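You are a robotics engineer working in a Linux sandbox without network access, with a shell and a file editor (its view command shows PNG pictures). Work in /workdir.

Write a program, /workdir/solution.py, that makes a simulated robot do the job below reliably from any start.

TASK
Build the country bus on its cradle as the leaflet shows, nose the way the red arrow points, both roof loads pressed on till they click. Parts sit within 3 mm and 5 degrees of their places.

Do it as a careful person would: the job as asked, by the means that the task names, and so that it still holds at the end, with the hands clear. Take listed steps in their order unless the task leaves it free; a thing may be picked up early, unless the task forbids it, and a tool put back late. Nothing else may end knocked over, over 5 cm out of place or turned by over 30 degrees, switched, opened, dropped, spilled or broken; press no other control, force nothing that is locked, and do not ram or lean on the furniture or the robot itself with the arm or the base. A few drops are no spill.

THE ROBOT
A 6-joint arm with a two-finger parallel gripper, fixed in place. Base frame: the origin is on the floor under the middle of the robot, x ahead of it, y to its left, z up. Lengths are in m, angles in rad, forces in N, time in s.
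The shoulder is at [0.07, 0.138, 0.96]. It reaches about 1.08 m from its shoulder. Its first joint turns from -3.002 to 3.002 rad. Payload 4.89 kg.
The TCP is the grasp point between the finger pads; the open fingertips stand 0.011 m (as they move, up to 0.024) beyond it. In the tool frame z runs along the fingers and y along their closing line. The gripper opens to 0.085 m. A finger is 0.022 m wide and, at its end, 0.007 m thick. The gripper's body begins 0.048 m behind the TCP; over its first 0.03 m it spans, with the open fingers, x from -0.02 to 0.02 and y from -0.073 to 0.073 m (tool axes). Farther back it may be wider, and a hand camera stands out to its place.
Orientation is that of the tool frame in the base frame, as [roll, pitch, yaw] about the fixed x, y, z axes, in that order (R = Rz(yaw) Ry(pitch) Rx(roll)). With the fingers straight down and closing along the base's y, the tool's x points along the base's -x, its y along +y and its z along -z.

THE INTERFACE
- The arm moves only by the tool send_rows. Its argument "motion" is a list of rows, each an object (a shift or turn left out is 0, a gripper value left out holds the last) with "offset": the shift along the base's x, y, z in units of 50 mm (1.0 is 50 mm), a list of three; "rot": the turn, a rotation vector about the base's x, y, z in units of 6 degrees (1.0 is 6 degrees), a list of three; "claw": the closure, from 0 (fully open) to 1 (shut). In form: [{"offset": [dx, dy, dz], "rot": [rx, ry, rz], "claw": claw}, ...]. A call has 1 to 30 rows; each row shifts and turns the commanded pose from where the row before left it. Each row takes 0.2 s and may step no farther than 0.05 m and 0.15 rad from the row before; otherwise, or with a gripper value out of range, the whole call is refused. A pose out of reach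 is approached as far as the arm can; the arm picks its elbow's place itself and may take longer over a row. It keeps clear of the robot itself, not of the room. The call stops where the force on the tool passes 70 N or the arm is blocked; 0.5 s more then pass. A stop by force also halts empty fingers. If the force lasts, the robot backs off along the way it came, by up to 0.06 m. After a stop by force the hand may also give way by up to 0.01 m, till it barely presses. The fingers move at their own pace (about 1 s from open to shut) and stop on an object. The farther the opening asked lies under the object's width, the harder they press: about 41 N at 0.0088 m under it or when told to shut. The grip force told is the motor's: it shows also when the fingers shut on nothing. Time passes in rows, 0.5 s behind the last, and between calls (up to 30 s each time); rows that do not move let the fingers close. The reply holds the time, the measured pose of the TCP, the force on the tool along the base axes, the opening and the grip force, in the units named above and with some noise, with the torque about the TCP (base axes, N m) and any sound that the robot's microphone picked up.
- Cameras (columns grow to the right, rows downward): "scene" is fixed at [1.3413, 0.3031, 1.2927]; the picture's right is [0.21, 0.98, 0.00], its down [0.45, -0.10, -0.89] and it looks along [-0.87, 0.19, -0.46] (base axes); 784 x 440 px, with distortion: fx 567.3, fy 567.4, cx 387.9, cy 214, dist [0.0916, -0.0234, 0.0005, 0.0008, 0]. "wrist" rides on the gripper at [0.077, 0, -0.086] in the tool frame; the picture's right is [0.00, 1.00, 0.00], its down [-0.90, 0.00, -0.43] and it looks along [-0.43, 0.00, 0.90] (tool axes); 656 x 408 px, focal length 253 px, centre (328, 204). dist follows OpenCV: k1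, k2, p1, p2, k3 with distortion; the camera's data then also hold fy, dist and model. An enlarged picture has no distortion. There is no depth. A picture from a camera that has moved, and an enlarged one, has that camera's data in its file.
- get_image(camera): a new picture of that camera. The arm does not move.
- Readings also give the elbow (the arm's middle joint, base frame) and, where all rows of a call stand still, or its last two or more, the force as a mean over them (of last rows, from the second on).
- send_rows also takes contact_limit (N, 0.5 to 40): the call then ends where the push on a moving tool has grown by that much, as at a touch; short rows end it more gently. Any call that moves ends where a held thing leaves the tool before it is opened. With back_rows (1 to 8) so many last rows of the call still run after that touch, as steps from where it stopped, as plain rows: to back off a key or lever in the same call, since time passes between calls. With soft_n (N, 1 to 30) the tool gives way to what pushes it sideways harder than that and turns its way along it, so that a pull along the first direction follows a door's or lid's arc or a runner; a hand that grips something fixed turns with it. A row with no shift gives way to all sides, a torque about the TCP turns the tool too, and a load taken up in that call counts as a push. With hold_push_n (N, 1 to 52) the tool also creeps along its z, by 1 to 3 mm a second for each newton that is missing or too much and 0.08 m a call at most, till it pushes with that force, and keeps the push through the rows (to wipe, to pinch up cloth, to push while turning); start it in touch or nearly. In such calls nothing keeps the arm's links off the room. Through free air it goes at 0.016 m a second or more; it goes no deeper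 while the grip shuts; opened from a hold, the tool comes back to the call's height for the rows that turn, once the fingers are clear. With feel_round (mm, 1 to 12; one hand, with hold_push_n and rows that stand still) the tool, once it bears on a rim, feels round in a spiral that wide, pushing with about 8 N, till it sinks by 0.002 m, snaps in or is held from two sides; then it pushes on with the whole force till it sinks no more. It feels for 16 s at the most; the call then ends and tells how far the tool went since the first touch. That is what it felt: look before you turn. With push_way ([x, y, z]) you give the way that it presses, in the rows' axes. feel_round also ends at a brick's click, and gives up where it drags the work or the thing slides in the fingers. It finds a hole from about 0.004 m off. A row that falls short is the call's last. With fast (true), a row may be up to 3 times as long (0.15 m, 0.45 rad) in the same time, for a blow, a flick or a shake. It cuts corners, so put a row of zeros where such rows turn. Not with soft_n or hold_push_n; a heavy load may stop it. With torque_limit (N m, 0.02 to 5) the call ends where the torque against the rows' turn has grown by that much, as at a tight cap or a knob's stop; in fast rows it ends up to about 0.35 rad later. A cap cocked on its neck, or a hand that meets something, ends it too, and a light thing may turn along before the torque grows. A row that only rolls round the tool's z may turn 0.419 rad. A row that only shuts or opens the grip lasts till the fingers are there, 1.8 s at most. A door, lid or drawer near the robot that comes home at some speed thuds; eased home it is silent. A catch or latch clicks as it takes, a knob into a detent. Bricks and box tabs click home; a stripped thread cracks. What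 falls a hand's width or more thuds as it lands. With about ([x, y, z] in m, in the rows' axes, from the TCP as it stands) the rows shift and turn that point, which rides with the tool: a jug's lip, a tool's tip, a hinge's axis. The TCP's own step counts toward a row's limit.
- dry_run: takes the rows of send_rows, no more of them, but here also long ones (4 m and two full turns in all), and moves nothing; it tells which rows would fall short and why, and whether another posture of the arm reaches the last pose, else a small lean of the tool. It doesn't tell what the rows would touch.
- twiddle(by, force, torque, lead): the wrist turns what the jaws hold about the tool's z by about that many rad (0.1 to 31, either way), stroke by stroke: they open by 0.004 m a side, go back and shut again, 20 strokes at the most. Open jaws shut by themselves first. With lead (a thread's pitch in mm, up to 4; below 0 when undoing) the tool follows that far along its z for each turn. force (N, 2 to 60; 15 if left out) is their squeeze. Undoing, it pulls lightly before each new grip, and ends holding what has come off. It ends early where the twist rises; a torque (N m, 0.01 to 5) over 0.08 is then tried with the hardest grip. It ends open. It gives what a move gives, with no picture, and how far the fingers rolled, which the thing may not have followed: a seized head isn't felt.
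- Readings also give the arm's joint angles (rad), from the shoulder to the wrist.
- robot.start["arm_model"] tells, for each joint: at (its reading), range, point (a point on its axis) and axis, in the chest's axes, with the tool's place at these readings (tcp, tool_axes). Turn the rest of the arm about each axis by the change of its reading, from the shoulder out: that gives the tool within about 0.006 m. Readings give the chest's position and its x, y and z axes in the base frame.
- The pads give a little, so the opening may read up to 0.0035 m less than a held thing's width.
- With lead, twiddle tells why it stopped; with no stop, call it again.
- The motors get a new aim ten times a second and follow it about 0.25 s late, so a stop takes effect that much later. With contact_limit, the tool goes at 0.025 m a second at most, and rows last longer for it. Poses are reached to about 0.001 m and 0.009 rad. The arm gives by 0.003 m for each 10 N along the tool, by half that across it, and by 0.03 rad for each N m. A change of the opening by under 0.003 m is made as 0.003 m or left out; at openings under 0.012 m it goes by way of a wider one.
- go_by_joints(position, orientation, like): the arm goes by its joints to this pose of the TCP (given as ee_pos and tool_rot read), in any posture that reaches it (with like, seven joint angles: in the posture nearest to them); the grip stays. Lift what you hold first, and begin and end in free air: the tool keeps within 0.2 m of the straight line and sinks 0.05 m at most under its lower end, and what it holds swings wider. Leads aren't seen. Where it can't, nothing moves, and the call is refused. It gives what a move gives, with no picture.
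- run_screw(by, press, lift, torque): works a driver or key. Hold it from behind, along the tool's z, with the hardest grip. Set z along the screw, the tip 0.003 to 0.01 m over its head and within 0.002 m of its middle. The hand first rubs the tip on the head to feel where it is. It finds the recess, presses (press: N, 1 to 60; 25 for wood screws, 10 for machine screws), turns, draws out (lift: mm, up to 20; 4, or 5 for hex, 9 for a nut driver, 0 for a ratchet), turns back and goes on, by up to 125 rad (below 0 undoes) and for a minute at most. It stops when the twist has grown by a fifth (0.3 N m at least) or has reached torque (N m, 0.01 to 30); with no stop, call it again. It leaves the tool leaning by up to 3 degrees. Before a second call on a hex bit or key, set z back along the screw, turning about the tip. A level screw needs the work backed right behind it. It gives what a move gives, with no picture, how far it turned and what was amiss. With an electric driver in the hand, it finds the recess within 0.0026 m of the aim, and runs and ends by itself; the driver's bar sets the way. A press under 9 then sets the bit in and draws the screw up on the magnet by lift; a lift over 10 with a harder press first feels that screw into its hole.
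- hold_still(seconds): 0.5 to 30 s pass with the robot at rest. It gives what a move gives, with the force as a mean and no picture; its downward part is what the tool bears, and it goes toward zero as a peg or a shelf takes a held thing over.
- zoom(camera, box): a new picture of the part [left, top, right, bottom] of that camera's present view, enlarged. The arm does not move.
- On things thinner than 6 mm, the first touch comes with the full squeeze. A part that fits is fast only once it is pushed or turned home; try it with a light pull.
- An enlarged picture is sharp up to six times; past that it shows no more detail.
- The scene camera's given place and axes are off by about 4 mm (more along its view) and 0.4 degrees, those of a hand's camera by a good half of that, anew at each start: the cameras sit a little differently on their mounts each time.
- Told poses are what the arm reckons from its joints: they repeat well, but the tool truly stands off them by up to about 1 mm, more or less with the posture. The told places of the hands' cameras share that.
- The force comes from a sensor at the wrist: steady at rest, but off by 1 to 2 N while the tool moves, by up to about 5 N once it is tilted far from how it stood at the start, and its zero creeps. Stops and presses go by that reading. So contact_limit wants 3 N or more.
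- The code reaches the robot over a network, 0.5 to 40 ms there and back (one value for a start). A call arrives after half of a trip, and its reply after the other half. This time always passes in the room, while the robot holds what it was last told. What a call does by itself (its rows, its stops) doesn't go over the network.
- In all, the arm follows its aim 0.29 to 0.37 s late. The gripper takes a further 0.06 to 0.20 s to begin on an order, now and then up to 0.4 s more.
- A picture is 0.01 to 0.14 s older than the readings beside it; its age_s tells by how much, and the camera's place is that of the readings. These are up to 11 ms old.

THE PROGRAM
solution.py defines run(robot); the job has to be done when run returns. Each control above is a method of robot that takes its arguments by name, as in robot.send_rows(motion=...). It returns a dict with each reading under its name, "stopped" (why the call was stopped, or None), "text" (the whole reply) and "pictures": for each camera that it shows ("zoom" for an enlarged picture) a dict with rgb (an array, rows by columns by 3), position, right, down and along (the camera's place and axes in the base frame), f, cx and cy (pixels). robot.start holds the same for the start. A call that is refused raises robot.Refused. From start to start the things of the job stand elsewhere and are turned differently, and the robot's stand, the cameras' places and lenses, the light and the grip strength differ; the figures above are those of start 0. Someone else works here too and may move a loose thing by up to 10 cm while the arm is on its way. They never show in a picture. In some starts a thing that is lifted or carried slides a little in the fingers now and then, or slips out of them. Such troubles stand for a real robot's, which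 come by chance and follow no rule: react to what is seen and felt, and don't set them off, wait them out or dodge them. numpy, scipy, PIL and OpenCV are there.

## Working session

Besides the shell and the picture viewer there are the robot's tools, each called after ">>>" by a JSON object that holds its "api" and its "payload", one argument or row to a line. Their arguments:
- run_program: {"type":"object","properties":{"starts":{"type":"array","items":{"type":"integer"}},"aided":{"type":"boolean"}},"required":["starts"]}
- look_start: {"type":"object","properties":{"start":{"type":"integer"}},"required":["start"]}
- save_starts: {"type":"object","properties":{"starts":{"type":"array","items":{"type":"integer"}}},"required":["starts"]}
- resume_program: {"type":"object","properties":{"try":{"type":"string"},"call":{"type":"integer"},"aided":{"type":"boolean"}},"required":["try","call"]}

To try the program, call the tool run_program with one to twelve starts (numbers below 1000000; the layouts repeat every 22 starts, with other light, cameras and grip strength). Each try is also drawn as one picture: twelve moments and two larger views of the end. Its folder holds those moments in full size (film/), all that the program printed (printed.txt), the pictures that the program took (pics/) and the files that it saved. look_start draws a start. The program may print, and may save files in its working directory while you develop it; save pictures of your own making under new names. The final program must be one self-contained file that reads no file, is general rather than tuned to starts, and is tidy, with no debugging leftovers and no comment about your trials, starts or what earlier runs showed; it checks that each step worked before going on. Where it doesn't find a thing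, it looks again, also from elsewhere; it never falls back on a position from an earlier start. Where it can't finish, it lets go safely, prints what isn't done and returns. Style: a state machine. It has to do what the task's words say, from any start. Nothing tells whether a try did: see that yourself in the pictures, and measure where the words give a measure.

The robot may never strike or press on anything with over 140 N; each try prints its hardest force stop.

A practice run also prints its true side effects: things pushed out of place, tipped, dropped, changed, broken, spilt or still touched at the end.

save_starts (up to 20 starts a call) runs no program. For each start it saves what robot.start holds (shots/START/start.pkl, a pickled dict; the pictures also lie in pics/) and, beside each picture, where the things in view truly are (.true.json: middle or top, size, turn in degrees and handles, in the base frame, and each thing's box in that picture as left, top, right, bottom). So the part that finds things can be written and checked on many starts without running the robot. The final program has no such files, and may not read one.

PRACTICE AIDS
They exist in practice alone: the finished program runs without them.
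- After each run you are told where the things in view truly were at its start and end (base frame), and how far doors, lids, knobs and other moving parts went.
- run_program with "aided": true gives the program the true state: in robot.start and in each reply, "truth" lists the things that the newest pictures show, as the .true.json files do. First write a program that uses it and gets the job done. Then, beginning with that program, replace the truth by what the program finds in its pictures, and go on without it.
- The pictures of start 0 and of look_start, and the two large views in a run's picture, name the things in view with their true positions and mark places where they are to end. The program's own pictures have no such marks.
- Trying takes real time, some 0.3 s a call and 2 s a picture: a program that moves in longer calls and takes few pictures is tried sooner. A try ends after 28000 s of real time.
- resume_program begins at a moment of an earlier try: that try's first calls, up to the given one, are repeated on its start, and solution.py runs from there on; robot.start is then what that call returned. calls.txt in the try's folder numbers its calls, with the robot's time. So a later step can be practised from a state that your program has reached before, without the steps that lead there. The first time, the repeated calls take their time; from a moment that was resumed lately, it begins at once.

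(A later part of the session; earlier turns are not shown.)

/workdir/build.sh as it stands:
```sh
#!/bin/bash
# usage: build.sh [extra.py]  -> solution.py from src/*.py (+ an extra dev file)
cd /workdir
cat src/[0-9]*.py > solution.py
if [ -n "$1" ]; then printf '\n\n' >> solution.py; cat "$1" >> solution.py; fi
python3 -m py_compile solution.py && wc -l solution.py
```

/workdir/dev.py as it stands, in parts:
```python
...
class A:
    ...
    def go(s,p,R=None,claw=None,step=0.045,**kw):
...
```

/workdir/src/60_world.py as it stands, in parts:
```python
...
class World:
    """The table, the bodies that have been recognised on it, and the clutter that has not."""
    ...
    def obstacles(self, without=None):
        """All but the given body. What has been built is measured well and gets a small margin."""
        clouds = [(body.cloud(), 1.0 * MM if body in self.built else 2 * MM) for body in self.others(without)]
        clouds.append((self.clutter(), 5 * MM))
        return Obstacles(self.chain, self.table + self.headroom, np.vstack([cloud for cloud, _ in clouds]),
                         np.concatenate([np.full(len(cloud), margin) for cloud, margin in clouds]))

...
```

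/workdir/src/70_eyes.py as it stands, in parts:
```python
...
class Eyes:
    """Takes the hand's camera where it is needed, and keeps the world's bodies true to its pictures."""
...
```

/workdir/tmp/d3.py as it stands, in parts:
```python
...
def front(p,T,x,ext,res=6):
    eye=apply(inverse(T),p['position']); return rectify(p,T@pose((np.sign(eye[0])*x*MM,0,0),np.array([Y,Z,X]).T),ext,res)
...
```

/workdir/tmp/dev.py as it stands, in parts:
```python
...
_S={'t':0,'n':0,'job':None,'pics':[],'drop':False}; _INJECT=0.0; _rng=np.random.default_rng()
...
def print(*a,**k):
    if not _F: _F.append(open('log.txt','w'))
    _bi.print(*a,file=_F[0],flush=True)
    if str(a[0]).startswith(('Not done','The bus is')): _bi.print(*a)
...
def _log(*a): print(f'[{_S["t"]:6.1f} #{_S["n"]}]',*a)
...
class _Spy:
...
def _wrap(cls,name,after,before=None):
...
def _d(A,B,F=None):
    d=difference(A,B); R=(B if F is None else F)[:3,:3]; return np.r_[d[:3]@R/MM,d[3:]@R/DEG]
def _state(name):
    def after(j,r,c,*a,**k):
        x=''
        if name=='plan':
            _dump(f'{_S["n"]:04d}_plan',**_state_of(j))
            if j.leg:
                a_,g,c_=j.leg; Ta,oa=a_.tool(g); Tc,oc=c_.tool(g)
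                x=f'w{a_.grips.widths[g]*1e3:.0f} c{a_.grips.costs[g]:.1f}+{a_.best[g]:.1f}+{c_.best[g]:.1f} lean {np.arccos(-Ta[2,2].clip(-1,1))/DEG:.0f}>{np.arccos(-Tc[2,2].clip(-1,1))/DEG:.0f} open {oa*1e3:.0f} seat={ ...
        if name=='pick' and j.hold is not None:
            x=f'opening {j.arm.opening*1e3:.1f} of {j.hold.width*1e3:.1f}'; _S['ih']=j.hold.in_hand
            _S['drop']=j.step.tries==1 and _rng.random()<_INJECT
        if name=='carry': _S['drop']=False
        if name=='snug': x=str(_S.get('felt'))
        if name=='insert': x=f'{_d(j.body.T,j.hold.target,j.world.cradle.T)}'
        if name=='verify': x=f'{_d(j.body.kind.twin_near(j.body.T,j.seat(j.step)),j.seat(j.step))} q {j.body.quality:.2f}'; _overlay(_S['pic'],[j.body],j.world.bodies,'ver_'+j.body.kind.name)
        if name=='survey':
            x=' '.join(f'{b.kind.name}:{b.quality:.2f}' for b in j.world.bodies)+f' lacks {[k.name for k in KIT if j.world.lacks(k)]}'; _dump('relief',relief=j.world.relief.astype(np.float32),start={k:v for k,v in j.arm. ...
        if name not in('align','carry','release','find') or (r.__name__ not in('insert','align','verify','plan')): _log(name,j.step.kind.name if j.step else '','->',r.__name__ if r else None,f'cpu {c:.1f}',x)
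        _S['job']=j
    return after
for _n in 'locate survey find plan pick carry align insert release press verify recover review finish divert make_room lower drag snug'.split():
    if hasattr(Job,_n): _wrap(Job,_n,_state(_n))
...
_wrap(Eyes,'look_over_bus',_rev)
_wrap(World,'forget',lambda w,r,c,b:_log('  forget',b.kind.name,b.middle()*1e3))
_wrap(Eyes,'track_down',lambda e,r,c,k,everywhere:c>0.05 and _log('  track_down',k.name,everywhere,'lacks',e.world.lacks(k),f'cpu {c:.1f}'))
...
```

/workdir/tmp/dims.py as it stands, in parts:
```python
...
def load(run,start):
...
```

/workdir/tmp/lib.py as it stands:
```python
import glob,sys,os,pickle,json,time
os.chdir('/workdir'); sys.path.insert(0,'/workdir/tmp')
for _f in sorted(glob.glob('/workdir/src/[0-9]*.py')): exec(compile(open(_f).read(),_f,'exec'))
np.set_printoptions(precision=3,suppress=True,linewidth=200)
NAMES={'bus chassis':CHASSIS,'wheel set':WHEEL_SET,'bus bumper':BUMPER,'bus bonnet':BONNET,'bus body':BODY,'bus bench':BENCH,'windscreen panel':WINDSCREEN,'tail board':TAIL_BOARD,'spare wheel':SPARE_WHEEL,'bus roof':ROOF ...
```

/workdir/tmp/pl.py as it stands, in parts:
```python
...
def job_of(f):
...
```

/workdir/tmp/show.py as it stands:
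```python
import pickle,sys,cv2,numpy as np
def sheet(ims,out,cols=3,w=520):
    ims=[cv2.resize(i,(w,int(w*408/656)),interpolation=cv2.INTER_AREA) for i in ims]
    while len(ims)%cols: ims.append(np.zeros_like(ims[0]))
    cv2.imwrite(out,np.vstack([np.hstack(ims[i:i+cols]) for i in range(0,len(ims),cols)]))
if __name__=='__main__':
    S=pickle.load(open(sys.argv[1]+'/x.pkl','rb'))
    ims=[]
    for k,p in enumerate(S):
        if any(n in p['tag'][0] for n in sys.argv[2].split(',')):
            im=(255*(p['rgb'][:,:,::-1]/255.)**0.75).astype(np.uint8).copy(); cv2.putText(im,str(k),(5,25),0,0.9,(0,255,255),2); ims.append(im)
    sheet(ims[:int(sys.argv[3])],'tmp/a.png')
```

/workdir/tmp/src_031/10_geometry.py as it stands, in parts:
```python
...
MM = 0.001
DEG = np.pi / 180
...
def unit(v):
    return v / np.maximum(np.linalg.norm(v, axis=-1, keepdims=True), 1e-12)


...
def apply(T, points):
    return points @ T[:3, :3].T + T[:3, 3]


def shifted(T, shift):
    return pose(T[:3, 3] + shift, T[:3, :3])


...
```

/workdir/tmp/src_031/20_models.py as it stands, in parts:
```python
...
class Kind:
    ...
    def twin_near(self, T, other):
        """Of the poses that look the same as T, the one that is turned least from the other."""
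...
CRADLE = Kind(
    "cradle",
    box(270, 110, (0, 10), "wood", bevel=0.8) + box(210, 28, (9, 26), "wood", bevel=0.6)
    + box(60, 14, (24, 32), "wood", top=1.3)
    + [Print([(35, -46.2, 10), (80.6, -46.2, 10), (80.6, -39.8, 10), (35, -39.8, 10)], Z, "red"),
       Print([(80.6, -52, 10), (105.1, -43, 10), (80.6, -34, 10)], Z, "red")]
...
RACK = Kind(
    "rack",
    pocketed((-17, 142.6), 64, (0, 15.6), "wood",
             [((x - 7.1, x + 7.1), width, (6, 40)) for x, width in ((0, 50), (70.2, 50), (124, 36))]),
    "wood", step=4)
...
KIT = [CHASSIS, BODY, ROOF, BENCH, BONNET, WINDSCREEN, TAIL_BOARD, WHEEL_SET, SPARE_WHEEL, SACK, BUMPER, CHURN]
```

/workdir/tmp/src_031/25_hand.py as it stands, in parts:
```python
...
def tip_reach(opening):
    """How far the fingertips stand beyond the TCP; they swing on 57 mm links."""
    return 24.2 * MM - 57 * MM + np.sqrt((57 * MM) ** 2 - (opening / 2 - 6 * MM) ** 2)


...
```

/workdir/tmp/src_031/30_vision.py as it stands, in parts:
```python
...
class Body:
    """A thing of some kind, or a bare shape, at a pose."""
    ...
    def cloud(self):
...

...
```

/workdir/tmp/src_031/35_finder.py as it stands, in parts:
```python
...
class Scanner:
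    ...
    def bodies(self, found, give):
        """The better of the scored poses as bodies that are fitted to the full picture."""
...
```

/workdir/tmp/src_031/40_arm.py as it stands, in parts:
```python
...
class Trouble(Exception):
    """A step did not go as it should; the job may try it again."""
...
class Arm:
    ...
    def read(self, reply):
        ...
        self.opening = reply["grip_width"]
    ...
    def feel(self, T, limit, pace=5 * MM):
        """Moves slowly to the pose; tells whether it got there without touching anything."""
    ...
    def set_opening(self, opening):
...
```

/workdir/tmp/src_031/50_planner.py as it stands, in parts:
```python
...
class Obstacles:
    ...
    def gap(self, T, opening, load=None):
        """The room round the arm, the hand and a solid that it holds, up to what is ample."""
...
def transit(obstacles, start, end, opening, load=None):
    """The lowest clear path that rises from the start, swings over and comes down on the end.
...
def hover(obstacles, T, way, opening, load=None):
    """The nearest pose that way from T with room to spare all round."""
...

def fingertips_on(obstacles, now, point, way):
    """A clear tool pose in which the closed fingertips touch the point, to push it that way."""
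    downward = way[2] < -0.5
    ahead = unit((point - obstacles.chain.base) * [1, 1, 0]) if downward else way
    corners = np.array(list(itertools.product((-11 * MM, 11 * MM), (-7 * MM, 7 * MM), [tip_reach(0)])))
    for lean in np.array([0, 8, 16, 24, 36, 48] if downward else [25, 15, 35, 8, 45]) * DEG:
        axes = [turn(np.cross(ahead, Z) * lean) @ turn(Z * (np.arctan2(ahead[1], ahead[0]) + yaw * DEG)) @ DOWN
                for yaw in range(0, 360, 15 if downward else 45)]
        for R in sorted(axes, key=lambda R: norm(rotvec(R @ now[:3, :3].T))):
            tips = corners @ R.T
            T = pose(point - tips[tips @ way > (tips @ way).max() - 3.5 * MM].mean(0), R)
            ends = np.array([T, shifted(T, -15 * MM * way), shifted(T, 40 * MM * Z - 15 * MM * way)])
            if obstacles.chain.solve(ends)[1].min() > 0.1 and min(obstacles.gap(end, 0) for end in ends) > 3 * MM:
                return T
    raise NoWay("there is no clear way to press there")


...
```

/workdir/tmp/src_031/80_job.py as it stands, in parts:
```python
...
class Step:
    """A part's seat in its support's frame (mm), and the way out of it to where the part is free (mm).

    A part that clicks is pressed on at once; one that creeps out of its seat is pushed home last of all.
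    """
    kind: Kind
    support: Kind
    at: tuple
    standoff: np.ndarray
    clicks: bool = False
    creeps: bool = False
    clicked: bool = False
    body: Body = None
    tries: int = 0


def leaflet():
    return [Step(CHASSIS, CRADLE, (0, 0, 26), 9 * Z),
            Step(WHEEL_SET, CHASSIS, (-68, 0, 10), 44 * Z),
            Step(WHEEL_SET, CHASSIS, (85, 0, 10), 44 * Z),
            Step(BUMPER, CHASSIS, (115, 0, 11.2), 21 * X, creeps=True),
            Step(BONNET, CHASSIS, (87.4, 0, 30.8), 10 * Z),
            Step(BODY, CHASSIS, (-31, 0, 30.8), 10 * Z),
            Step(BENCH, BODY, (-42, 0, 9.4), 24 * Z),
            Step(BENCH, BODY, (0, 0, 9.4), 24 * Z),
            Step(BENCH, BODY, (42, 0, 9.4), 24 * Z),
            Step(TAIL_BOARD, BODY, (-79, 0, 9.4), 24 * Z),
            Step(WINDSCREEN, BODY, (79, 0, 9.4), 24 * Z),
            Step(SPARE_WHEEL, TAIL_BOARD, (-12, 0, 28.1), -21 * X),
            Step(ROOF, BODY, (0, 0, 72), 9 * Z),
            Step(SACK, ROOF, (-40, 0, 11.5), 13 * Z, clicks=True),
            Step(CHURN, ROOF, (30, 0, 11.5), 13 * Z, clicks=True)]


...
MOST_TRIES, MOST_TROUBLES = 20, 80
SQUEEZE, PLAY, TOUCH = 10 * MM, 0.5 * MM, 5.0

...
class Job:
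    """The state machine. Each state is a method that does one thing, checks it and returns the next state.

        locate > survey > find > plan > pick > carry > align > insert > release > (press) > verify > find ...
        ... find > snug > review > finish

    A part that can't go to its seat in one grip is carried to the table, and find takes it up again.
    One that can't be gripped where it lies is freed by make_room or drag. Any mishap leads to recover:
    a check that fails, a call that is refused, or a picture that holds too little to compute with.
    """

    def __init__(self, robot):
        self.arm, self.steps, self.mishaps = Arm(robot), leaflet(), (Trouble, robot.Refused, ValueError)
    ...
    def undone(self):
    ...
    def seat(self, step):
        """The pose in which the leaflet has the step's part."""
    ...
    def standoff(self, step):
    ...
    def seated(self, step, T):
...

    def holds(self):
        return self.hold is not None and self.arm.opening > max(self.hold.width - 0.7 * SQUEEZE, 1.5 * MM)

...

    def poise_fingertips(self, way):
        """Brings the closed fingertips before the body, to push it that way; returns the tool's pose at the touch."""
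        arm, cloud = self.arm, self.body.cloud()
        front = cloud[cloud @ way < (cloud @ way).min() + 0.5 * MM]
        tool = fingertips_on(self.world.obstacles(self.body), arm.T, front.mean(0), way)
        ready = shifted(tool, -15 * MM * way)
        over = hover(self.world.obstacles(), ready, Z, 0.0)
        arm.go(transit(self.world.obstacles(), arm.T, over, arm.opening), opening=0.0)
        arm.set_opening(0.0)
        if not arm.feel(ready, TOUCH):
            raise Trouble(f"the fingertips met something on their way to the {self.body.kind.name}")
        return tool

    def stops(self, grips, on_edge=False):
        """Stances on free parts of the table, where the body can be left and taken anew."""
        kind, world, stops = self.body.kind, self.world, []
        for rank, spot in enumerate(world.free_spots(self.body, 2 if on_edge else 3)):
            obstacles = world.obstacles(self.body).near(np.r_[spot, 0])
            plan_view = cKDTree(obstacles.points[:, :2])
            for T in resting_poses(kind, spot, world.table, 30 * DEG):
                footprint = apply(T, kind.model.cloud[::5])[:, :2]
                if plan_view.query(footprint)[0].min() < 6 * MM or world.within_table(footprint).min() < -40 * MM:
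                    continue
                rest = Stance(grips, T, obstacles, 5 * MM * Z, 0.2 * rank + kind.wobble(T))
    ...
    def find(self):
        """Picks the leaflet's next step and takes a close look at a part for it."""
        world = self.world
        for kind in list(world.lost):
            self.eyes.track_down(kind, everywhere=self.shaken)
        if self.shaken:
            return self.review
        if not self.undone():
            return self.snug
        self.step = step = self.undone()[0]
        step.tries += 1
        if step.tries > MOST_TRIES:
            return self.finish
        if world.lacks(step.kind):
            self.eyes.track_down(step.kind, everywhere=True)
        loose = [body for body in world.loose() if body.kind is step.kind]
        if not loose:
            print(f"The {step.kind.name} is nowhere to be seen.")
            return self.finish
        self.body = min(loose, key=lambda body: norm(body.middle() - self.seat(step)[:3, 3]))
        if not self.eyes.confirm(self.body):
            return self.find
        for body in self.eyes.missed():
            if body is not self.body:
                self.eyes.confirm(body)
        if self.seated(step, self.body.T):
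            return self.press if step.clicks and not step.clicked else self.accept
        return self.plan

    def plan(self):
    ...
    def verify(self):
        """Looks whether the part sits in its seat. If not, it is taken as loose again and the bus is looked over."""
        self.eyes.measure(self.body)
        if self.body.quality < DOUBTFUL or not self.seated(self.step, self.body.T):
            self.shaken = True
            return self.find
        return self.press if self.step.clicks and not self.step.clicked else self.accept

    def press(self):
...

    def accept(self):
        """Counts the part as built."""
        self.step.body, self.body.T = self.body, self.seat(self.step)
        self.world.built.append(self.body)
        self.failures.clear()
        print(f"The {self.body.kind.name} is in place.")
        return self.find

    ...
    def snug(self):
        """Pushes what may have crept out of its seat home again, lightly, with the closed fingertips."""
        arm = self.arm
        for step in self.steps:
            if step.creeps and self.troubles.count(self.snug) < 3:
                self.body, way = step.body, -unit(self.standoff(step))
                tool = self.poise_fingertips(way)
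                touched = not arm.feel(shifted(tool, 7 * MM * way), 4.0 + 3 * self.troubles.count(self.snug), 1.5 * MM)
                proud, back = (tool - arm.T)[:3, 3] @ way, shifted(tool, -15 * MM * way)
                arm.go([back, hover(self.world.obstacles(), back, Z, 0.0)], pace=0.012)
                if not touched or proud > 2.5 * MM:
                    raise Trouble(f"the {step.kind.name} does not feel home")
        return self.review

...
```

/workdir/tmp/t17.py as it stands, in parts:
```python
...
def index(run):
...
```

View /workdir/tmp/a.png

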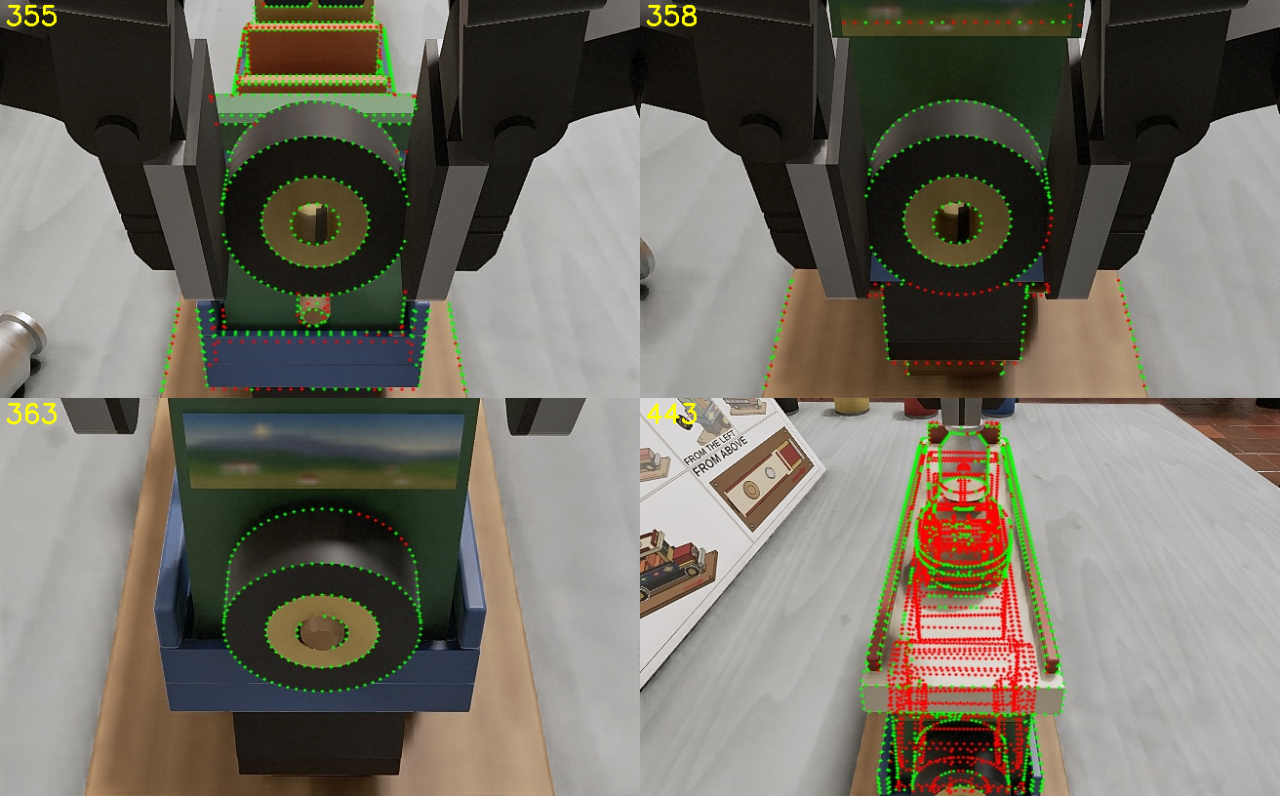

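```bash
cd /workdir && cat > tmp/t45.py <<'E'
exec(open('/workdir/tmp/pl.py').read())
seen={}
for f in sorted(glob.glob('runs/0[23][0-9]_*/snap/relief.pkl'))[::-1]:
    s=int(f.split('/')[1].split('start')[1]); ps=sorted(glob.glob(os.path.dirname(f)+'/*_plan.pkl'))
    if s%22 in seen or not ps: continue
    try: j=job_of(ps[-1])
    except Exception as e: continue
    w=j.world
    if len(j.undone())>1: continue
    seen[s%22]=1
    j.body.T=j.seat(j.steps[-1]); w.built.append(j.body); j.steps[-1].body=j.body
    out=[]
    for step in (j.steps[3],j.steps[11]):
        way=-unit(j.standoff(step)); cloud=step.body.cloud(); front=cloud[cloud@way<(cloud@way).min()+0.5*MM]
        try:
            tool=fingertips_on(w.obstacles(step.body),j.arm.T,front.mean(0),way)
            ready=shifted(tool,-15*MM*way); over=hover(w.obstacles(),ready,Z,0.)
            transit(w.obstacles(),j.arm.T,over,0.)
            R=w.cradle.T[:3,:3].T@tool[:3,:3]
            tips=np.array(list(itertools.product((-11*MM,11*MM),(-7*MM,7*MM),[tip_reach(0)]))); tp=(apply(tool,tips)-front.mean(0))@w.cradle.T[:3,:3]*1e3
            k=np.argsort(-tp[:,0]*(way@w.cradle.T[:3,0]))[:2]
            out.append(f'lean {np.arccos(-tool[2,2])/DEG:.0f} x {R[:,0].round(1)} gap {w.obstacles(step.body).gap(tool,0)*1e3:.1f} tip {tp[k].round(1).tolist()} rise {(over-ready)[2,3]*1e3:.0f}')
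        except Trouble as e: out.append('FAIL '+str(e))
    print(s%22,s,out[1],'| bumper',out[0][:8])
print(len(seen))
E
OMP_NUM_THREADS=1 python3 tmp/t45.py
```

```text
18 172 FAIL there is no clear way to press there | bumper lean 25 
17 171 FAIL there is no clear way to press there | bumper lean 25 
16 170 FAIL there is no clear way to press there | bumper lean 25 
15 169 FAIL there is no clear way to press there | bumper lean 25 
14 168 FAIL there is no clear way to press there | bumper lean 25 
13 167 FAIL there is no clear way to press there | bumper lean 25 
12 166 FAIL there is no clear way to press there | bumper lean 25 
11 165 FAIL there is no clear way to press there | bumper lean 25 
10 164 FAIL there is no clear way to press there | bumper lean 25 
9 163 FAIL there is no clear way to press there | bumper lean 25 
8 162 FAIL there is no clear way to press there | bumper lean 25 
7 161 FAIL there is no clear way to press there | bumper lean 25 
6 160 FAIL there is no clear way to press there | bumper lean 25 
5 159 FAIL there is no clear way to press there | bumper lean 25 
4 158 FAIL there is no clear way to press there | bumper lean 15 
3 157 FAIL there is no clear way to press there | bumper lean 25 
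2 134 FAIL there is no clear way to press there | bumper lean 25 
0 132 FAIL there is no clear way to press there | bumper lean 25 
19 1031 FAIL there is no clear way to press there | bumper lean 25 
1 1013 FAIL there is no clear way to press there | bumper lean 25 
21 1011 FAIL there is no clear way to press there | bumper lean 25 
20 130 FAIL there is no clear way to press there | bumper lean 25 
22
```

```bash
cd /workdir && python3 - <<'E'
def sub(p,old,new):
    s=open(p).read(); assert s.count(old)==1,(p,old,s.count(old)); open(p,'w').write(s.replace(old,new))
p='src/50_planner.py'
sub(p,'''def fingertips_on(obstacles, now, point, way):
    """A clear tool pose in which the closed fingertips touch the point, to push it that way."""
''','''def fingertips_on(obstacles, now, point, way, opening):
    """A clear tool pose in which the fingertips touch the point, or straddle it if open, to push it that way."""
''')
sub(p,'''    corners = np.array(list(itertools.product((-11 * MM, 11 * MM), (-7 * MM, 7 * MM), [tip_reach(0)])))
''','''    corners = np.array(list(itertools.product((-1, 1), (-1, 1), [1]))) * [11 * MM, opening / 2 + 7 * MM, tip_reach(opening)]
''')
sub(p,'min(obstacles.gap(end, 0) for end in ends) > 3 * MM','min(obstacles.gap(end, opening) for end in ends) > 3 * MM')
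p='src/80_job.py'
sub(p,'''    A part that clicks is pressed on at once; one that creeps out of its seat is pushed home last of all.
''','''    A part that clicks is pressed on at once, and one that hangs on a peg is nudged home if it stands proud.
    One that creeps out of its seat is pushed home last of all.
''')
sub(p,'''    creeps: bool = False
    clicked: bool = False
    body: Body = None
    tries: int = 0
''','''    hangs: bool = False
    creeps: bool = False
    clicked: bool = False
    body: Body = None
    tries: int = 0
    nudges: int = 0
''')
sub(p,'(-12, 0, 28.1), -21 * X),','(-12, 0, 28.1), -21 * X, hangs=True),')
sub(p,'SQUEEZE, PLAY, TOUCH = 10 * MM, 0.5 * MM, 5.0','SQUEEZE, STRADDLE, PLAY, TOUCH = 10 * MM, 18 * MM, 0.5 * MM, 5.0')
sub(p,'''release > (press) > verify > find ...
        ... find > snug > review > finish''','''release > verify > (press, nudge) ...
        ... accept > find, for each part, and then snug > review > finish''')
sub(p,'''    def holds(self):
''','''    def proud(self):
        """How far the body stands out of its seat."""
        return (self.body.T - self.seat(self.step))[:3, 3] @ unit(self.standoff(self.step))

    def last_touch(self):
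        """The next state for a body that is in its seat."""
        step = self.step
        if step.clicks and not step.clicked:
            return self.press
        return self.nudge if step.hangs and step.nudges < 3 and self.proud() > MM else self.accept

    def holds(self):
''')
sub(p,'''    def poise_fingertips(self, way):
        """Brings the closed fingertips before the body, to push it that way; returns the tool's pose at the touch."""
''','''    def poise_fingertips(self, way, opening=0.0):
        """Brings the fingertips before the body, to push it that way; returns the tool's pose at the touch."""
''')
sub(p,'front.mean(0), way)','front.mean(0), way, opening)')
sub(p,'''        over = hover(self.world.obstacles(), ready, Z, 0.0)
        arm.go(transit(self.world.obstacles(), arm.T, over, arm.opening), opening=0.0)
        arm.set_opening(0.0)
''','''        over = hover(self.world.obstacles(), ready, Z, opening)
        arm.go(transit(self.world.obstacles(), arm.T, over, max(opening, arm.opening)), opening=opening)
        arm.set_opening(opening)
''')
sub(p,'''        return tool

    def stops(''','''        return tool

    def push_in(self, step, length, limit, opening=0.0):
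        """Pushes the body level toward its seat, by that length at most; returns how far the fingertips got."""
        arm, way = self.arm, -unit(self.standoff(step))
        tool = self.poise_fingertips(way, opening)
        arm.feel(shifted(tool, length * way), limit, 1.5 * MM)
        got, back = (arm.T - tool)[:3, 3] @ way, shifted(tool, -15 * MM * way)
        arm.go([back, hover(self.world.obstacles(), back, Z, opening)], pace=0.012)
        return got

    def stops(''')
sub(p,'''        if self.seated(step, self.body.T):
            return self.press if step.clicks and not step.clicked else self.accept
        return self.plan
''','''        return self.last_touch() if self.seated(step, self.body.T) else self.plan
''')
sub(p,'''        return self.press if self.step.clicks and not self.step.clicked else self.accept
''','''        return self.last_touch()
''')
sub(p,'''    def accept(self):
''','''    def nudge(self):
        """Slides a part home on its peg, with a fingertip on each side of the peg."""
        self.step.nudges += 1
        self.push_in(self.step, self.proud() + 1.5 * MM, 4.0, STRADDLE)
        self.body.T = self.seat(self.step)
        return self.find

    def accept(self):
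''')
s=open(p).read(); a=s.index('        arm = self.arm\n        for step in self.steps:\n            if step.creeps'); b=s.index('        return self.review\n\n    def review')
s=s[:a]+'''        setbacks = self.troubles.count(self.snug)
        for step in self.steps:
            if step.creeps and setbacks < 3:
                self.body = step.body
                if not -2.5 * MM < self.push_in(step, 7 * MM, 4.0 + 3 * setbacks) < 6 * MM:
                    raise Trouble(f"the {step.kind.name} does not feel home")
'''+s[b:]
open(p,'w').write(s)
p='tmp/dev.py'
sub(p,"lower drag snug'","lower drag snug nudge'")
sub(p,"if name=='snug': x=","if name in('snug','nudge'): x=")
sub(p,"_wrap(World,'forget'","_wrap(Job,'last_touch',lambda j,r,c:j.step.hangs and _log('  proud',round(j.proud()*1e3,2),_d(j.body.kind.twin_near(j.body.T,j.seat(j.step)),j.seat(j.step)),r.__name__))\n_wrap(World,'forget'")
E
cat > tmp/t46.py <<'E'
exec(open('/workdir/tmp/pl.py').read())
seen={}
for f in sorted(glob.glob('runs/0[23][0-9]_*/snap/relief.pkl'))[::-1]:
    s=int(f.split('/')[1].split('start')[1]); ps=sorted(glob.glob(os.path.dirname(f)+'/*_plan.pkl'))
    if s%22 in seen or not ps: continue
    ps=[p for p in ps if pickle.load(open(p,'rb'))['step'][11]]
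    if not ps: continue
    j=job_of(ps[-1]); w=j.world; seen[s%22]=1; step=j.step
    j.body.T=shifted(j.seat(step),2*MM*unit(j.standoff(step))); op=STRADDLE
    way=-unit(j.standoff(step)); cloud=j.body.cloud(); front=cloud[cloud@way<(cloud@way).min()+0.5*MM]
    try:
        tool=fingertips_on(w.obstacles(j.body),j.arm.T,front.mean(0),way,op)
        ready=shifted(tool,-15*MM*way); over=hover(w.obstacles(),ready,Z,op)
        transit(w.obstacles(),j.arm.T,over,op)
        R=w.cradle.T[:3,:3].T@tool[:3,:3]
        print(s%22,s,f'lean {np.arccos(-tool[2,2])/DEG:.0f} x {R[:,0].round(1)} gap {w.obstacles(j.body).gap(tool,op)*1e3:.1f} {w.obstacles(j.body).gap(shifted(tool,3.5*MM*way),op)*1e3:.1f} rise {(over-ready)[2,3]*1e3:.0f}')
    except Trouble as e: print(s%22,s,'FAIL',e)
E
OMP_NUM_THREADS=1 python3 tmp/t46.py; cat src/25_hand.py
```

```text
18 172 lean 25 x [ 0.9 -0.   0.4] gap 4.5 4.5 rise 25
17 171 lean 25 x [ 0.9 -0.   0.4] gap 4.5 4.5 rise 25
16 170 lean 25 x [-0.9  0.  -0.4] gap 4.5 4.5 rise 25
15 169 lean 25 x [ 0.9 -0.   0.4] gap 4.5 4.5 rise 25
14 168 lean 25 x [ 0.9 -0.   0.4] gap 4.5 4.5 rise 25
13 167 lean 25 x [0.9 0.  0.4] gap 4.5 4.5 rise 25
12 166 lean 25 x [ 0.9 -0.   0.4] gap 4.5 4.5 rise 25
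11 165 lean 25 x [0.9 0.  0.4] gap 4.5 4.5 rise 25
10 164 lean 25 x [ 0.9 -0.   0.4] gap 4.5 4.5 rise 25
9 163 lean 25 x [0.9 0.  0.4] gap 4.5 4.5 rise 25
8 162 lean 25 x [-0.9  0.  -0.4] gap 4.5 4.5 rise 25
7 161 lean 25 x [0.9 0.  0.4] gap 4.5 4.5 rise 25
6 160 lean 25 x [ 0.9 -0.   0.4] gap 4.5 4.5 rise 25
5 159 lean 25 x [0.9 0.  0.4] gap 4.5 4.5 rise 25
4 158 lean 25 x [-0.9  0.  -0.4] gap 4.5 4.5 rise 25
3 157 lean 25 x [0.9 0.  0.4] gap 4.5 4.5 rise 25
2 134 lean 25 x [0.9 0.  0.4] gap 4.5 4.5 rise 25
0 132 lean 25 x [-0.9 -0.  -0.4] gap 4.5 4.5 rise 25
19 1031 lean 25 x [ 0.9 -0.   0.4] gap 4.5 4.5 rise 25
1 1013 lean 25 x [-0.9  0.  -0.4] gap 4.5 4.5 rise 25
21 1011 lean 25 x [-0.9 -0.  -0.4] gap 4.5 4.5 rise 25
20 130 lean 25 x [ 0.9 -0.   0.4] gap 4.5 4.5 rise 25


# ---------------------------------------------------------------- the hand's shape

FULL_OPENING = 85 * MM
LENS = pose((0.077, 0, -0.086), np.array([Y, unit(np.array([-0.903, 0, -0.43])), unit(np.array([-0.43, 0, 0.903]))]).T)


def tip_reach(opening):
    """How far the fingertips stand beyond the TCP; they swing on 57 mm links."""
    return 24.2 * MM - 57 * MM + np.sqrt((57 * MM) ** 2 - (opening / 2 - 6 * MM) ** 2)


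class HandShape:
    """The gripper's convex pieces in the tool frame at one opening."""
    known = {}

    def __init__(self, opening):
        w, e = opening / 2 / MM, tip_reach(opening) / MM
        sections = [(11, [(w, e), (w + 7, e), (w + 7, e - 38), (w, e - 38)]),
                    (8, [(w + 7, e - 5), (w + 13, e - 6), (w + 15, e - 38), (w + 7, e - 38)]),
                    (14, [(w + 1, e - 38), (w + 16, e - 33), (w + 36, e - 43), (w + 39, e - 60), (w + 1, e - 60)]),
                    (20, [(w + 1, e - 40), (w + 20, e - 40), (w + 39, e - 56), (75, -75), (75, -105), (6, -105), (6, -80)])]
        sides = [[Solid(np.array([(x, side * y, z) for x in (-half, half) for y, z in section]) * MM, "black")
                  for side in (-1, 1)] for half, section in sections]
        self.solids = [s for pair in sides for s in pair] + box(40, 50, (-105, -48), "black")
        housing = (Lathe([(-185, 41), (-78, 41)], "black").solids()
                   + box((-54, -25), 40, (-135, -72), "black")
                   + box((25, 112), 42, (-130, -72), "black"))
        self.half = [s for s in self.solids + housing if s.high[1] > 0]
        self.corners = np.vstack([s.corners for s in self.solids + housing])
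        self.centre, self.radius = np.array([0, 0, -0.05]), 0.11

    @classmethod
    def at(cls, opening):
        key = int(round(np.clip(opening, 0, FULL_OPENING) / MM))
        if key not in cls.known:
            cls.known[key] = cls(key * MM)
        return cls.known[key]
```

```bash
cd /workdir && cat > tmp/res.py <<'E'
def run(robot):
    f='/workdir/runs/029_start157/snap/'; d=_pk.load(open(f+'0345_plan.pkl','rb')); r=_pk.load(open(f+'relief.pkl','rb'))
    KN={k.name:k for k in KIT+[CRADLE,RACK]}
    spy=_Spy(robot); spy.start=r['start']; j=Job(spy); j.arm.read(robot.start); j.arm.mount=d['mount']
    w=j.world=World(j.arm.chain); j.eyes=Eyes(j.arm,w)
    w.bodies=[Body(KN[n],T) for n,T,q in d['bodies']]; w.built=[w.bodies[i] for i in d['built']]; w.cradle=w.bodies[0]
    for b,(n,T,q) in zip(w.bodies,d['bodies']): b.quality=q
    w.relief=r['relief'].astype(float); w.ground=d['ground'].astype(float); w.headroom=0
    for s,i in zip(j.steps,d['steps']): s.body=None if i is None else w.bodies[i]
    w.seats=[Body(s.kind,j.seat(s)) for s in j.steps]
    j.step=j.steps[11]; j.body=w.bodies[d['body']]; j.body.T=j.seat(j.step); _S['job']=j
    j.locate=j.verify
    j.run()
E
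cat tmp/dev.py tmp/res.py > tmp/devres.py; ./build.sh tmp/devres.py
```

```text
2714 solution.py
```

>>> {"api": "resume_program", "payload": {
  "try": "029_start157",
  "call": 361
}}

```text
start 157: the program ran to its end; ended at 696 s after 109 calls; force stops 0; side effects: none; picture: runs/032_start157/film.png
truly, at the start (base frame, m): bus chassis middle [0.371, 0.377, 0.759], turned -127.0 degrees; wheel set middle [0.038, 0.595, 0.76], turned 133.0 degrees; wheel set middle [0.183, 0.734, 0.76], turned -6.0 degrees; bus bumper middle [0.075, 0.503, 0.747], turned 51.0 degrees; bus bonnet middle [0.239, 0.401, 0.754], turned 167.0 degrees; bus body middle [0.726, 0.501, 0.755], turned -151.0 degrees; bus bench middle [0.536, 0.73, 0.761], turned -152.0 degrees; bus bench middle [0.511, 0.541, 0.761], turned -139.0 degrees; bus bench middle [0.353, 0.741, 0.761], turned -134.0 degrees; windscreen panel middle [0.523, 0.615, 0.78], turned 0.0 degrees; tail board middle [0.574, 0.469, 0.774], turned -155.0 degrees; spare wheel middle [0.637, 0.701, 0.755], turned -162.0 degrees; bus roof middle [0.057, 0.768, 0.753], turned -74.0 degrees; toy milk churn middle [0.266, 0.742, 0.753], turned -21.0 degrees; toy coffee sack middle [0.691, 0.742, 0.757], turned -111.0 degrees; baluster middle [-0.124, 0.66, 0.765], turned 0.0 degrees
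truly, at the end (base frame, m): bus chassis middle [0.33, 0.625, 0.785], turned 0.0 degrees; wheel set middle [0.414, 0.625, 0.776], turned 0.0 degrees; wheel set middle [0.262, 0.625, 0.776], turned 0.0 degrees; bus bumper middle [0.441, 0.625, 0.784], turned 0.0 degrees; bus bonnet middle [0.417, 0.625, 0.811], turned 0.0 degrees; bus body middle [0.298, 0.625, 0.812], turned 0.0 degrees; bus bench middle [0.34, 0.626, 0.827], turned 0.0 degrees; bus bench middle [0.298, 0.626, 0.827], turned 0.0 degrees; bus bench middle [0.256, 0.625, 0.827], turned 0.0 degrees; windscreen panel middle [0.377, 0.625, 0.84], turned 0.0 degrees; tail board middle [0.211, 0.625, 0.84], turned 0.0 degrees; spare wheel middle [0.207, 0.625, 0.833], turned 180.0 degrees; bus roof middle [0.299, 0.624, 0.881], turned 0.0 degrees; toy milk churn middle [0.329, 0.624, 0.898], turned -91.0 degrees; toy coffee sack middle [0.259, 0.624, 0.897], turned 84.0 degrees; leaflet middle [0.412, 0.915, 0.873], turned -4.0 degrees
The bus is built.
```

```bash
cd /workdir && head -22 runs/032_start157/log.txt | cut -c1-170; grep -E "snug|review spare" runs/032_start157/log.txt | cut -c1-150; ls runs/032_start157/ov | head
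```

```text
[   0.0 #2]   proud 1.82 [-1.82 -0.46 -1.05  0.    0.19 -0.  ] nudge
[   0.0 #2] verify spare wheel -> nudge cpu 0.4 [-1.82 -0.46 -1.05  0.    0.19 -0.  ] q 0.83
[ 532.0 #7] nudge spare wheel -> find cpu 0.1 (True, array([ 0.34, -0.12, -0.21]))
[ 538.6 #13]   inspect spare wheel True q 0.89 [209.11 624.84 833.13] up [0. 0. 1.] cpu 0.9
[ 538.6 #13]   proud 0.08 [-0.08 -0.26 -0.23 -0.    0.07  0.02] accept
[ 538.6 #13] find spare wheel -> accept cpu 0.9 
The spare wheel is in place.
[ 542.7 #16]   inspect roof True q 0.74 [ 57.59 768.46 752.84] up [-0.01 -0.01  1.  ] cpu 0.7
[ 542.7 #16] plan roof -> pick cpu 0.6 w58 c0.5+0.4+0.0 lean 1>0 open 72 seat=True
[ 557.6 #23] pick roof -> carry cpu 0.2 opening 58.0 of 58.0
[ 562.8 #26]   held q 0.74 [ 0.08 -0.05  0.63  0.03  0.63 -0.06] slip [-0.01 -0.04  0.01] cpu 0.7
[ 565.6 #29]   held q 0.72 [ 0.03 -0.32  0.73  0.03  0.64 -0.07] slip [0.01 0.05 0.03] cpu 0.6
[ 568.2 #30]    stop: row 7: touch 5.0 F [-0.2  0.1  0.2] w 0.058 
[ 568.2 #30] insert roof -> release cpu 0.0 [-0.19 -0.35  0.04  0.12 -0.21 -0.06]
[ 571.4 #34] verify roof -> accept cpu 0.3 [ 0.13 -0.59  0.04  0.11 -0.32 -0.14] q 0.78
The roof is in place.
[ 575.9 #37]   inspect sack True q 0.77 [691.65 741.11 756.1 ] up [ 0. -0.  1.] cpu 0.5
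[ 575.9 #37] plan sack -> pick cpu 1.6 w36 c0.8+0.2+0.2 lean 20>20 open 50 seat=True
[ 594.9 #44] pick sack -> carry cpu 0.2 opening 35.7 of 36.0
[ 604.3 #48]   held q 0.62 [-0.32  0.03 -0.34  0.01  0.09  0.  ] slip [ 0.08 -0.    0.06] cpu 1.0
[ 607.3 #51]   held q 0.59 [-0.23 -0.34 -0.34 -0.06  0.13 -0.02] slip [ 0.03 -0.2   0.  ] cpu 1.1
[ 610.6 #52]    stop: row 8: touch 5.0 F [-0.6 -0.5 -0.9] w 0.0357 ['heard: snap']
[ 660.7 #88]   review spare wheel [ 0.1  -0.44 -0.59 -0.   -0.12 -0.02] q 0.88
[ 665.1 #91] find churn -> snug cpu 0.0 
[ 677.8 #96] snug churn -> review cpu 0.1 (False, array([-6.57, -0.25,  0.34]))
[ 692.9 #108]   review spare wheel [-1.04 -0.27 -0.54 -0.    0.06  0.14] q 0.86
0002_ver_spare_wheel.jpg
0013_insp_spare_wheel.jpg
0016_insp_roof.jpg
0026_held_roof.jpg
0029_held_roof.jpg
0034_ver_roof.jpg
0037_insp_sack.jpg
0048_held_sack.jpg
0051_held_sack.jpg
0056_ver_sack.jpg
```

```bash
cd /workdir && sed -n 23,40p runs/032_start157/log.txt | cut -c1-170; cat > tmp/force.py <<'E'
_lt=Job.last_touch
Job.last_touch=lambda j:(_lt(j) and j.nudge) if j.step.hangs and not j.step.nudges else _lt(j)
E
cat tmp/dev.py tmp/force.py > tmp/devf.py; ./build.sh tmp/devf.py
```

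```text
[ 610.6 #52] insert sack -> release cpu 0.0 [ 0.53  0.27  0.39  0.02 -0.03  0.15]
[ 613.8 #56] verify sack -> accept cpu 0.4 [ 0.73 -0.05  0.62  0.01  0.04 -0.  ] q 0.92
The sack is in place.
[ 618.6 #59]   inspect churn True q 0.76 [267.74 742.31 751.2 ] up [ 1. -0.  0.] cpu 0.4
[ 618.6 #59] plan churn -> pick cpu 2.2 w26 c0.7+0.3+4.2 lean 10>80 open 40 seat=True
[ 631.5 #65] pick churn -> carry cpu 0.1 opening 26.1 of 26.0
[ 638.2 #68]   held q 0.76 [ 0.24 -0.27 -0.1   0.01 -0.05 -0.03] slip [ 0.11  0.05 -0.67] cpu 0.7
[ 640.7 #71]   held q 0.70 [-0.   -0.07 -0.01  0.01 -0.05 -0.04] slip [ 0.15  0.19 -0.66] cpu 0.6
[ 643.4 #72]    stop: row 7: touch 5.0 F [-0.7  0.  -0.2] w 0.0261 ['heard: snap']
[ 643.4 #72] insert churn -> release cpu 0.0 [-0.08  0.19  1.09 -0.13 -0.01 -0.  ]
[ 647.0 #76] verify churn -> find cpu 0.3 [ 0.22 -0.9   2.98 -0.16 -0.01 -0.  ] q 0.25
[ 647.0 #76] find churn -> review cpu 0.0 
[ 660.7 #88]   review wheel set [ 0.87  0.27 -0.3  -0.27 -0.    0.06] q 0.45
[ 660.7 #88]   review wheel set [-0.38  0.39 -0.08 -0.15 -0.    0.38] q 0.50
[ 660.7 #88]   review bumper [ 1.39  0.95  0.35  0.89  1.11 -0.19] q 0.43
[ 660.7 #88]   review bonnet [ 0.8   0.82 -0.1   0.15  0.06  0.14] q 0.70
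[ 660.7 #88]   review body [0.07 0.3  0.61 0.45 0.11 0.12] q 0.43
[ 660.7 #88]   review bench [-0.44 -0.95 -0.13 -0.93 -0.39  1.47] q 0.40
2703 solution.py
```

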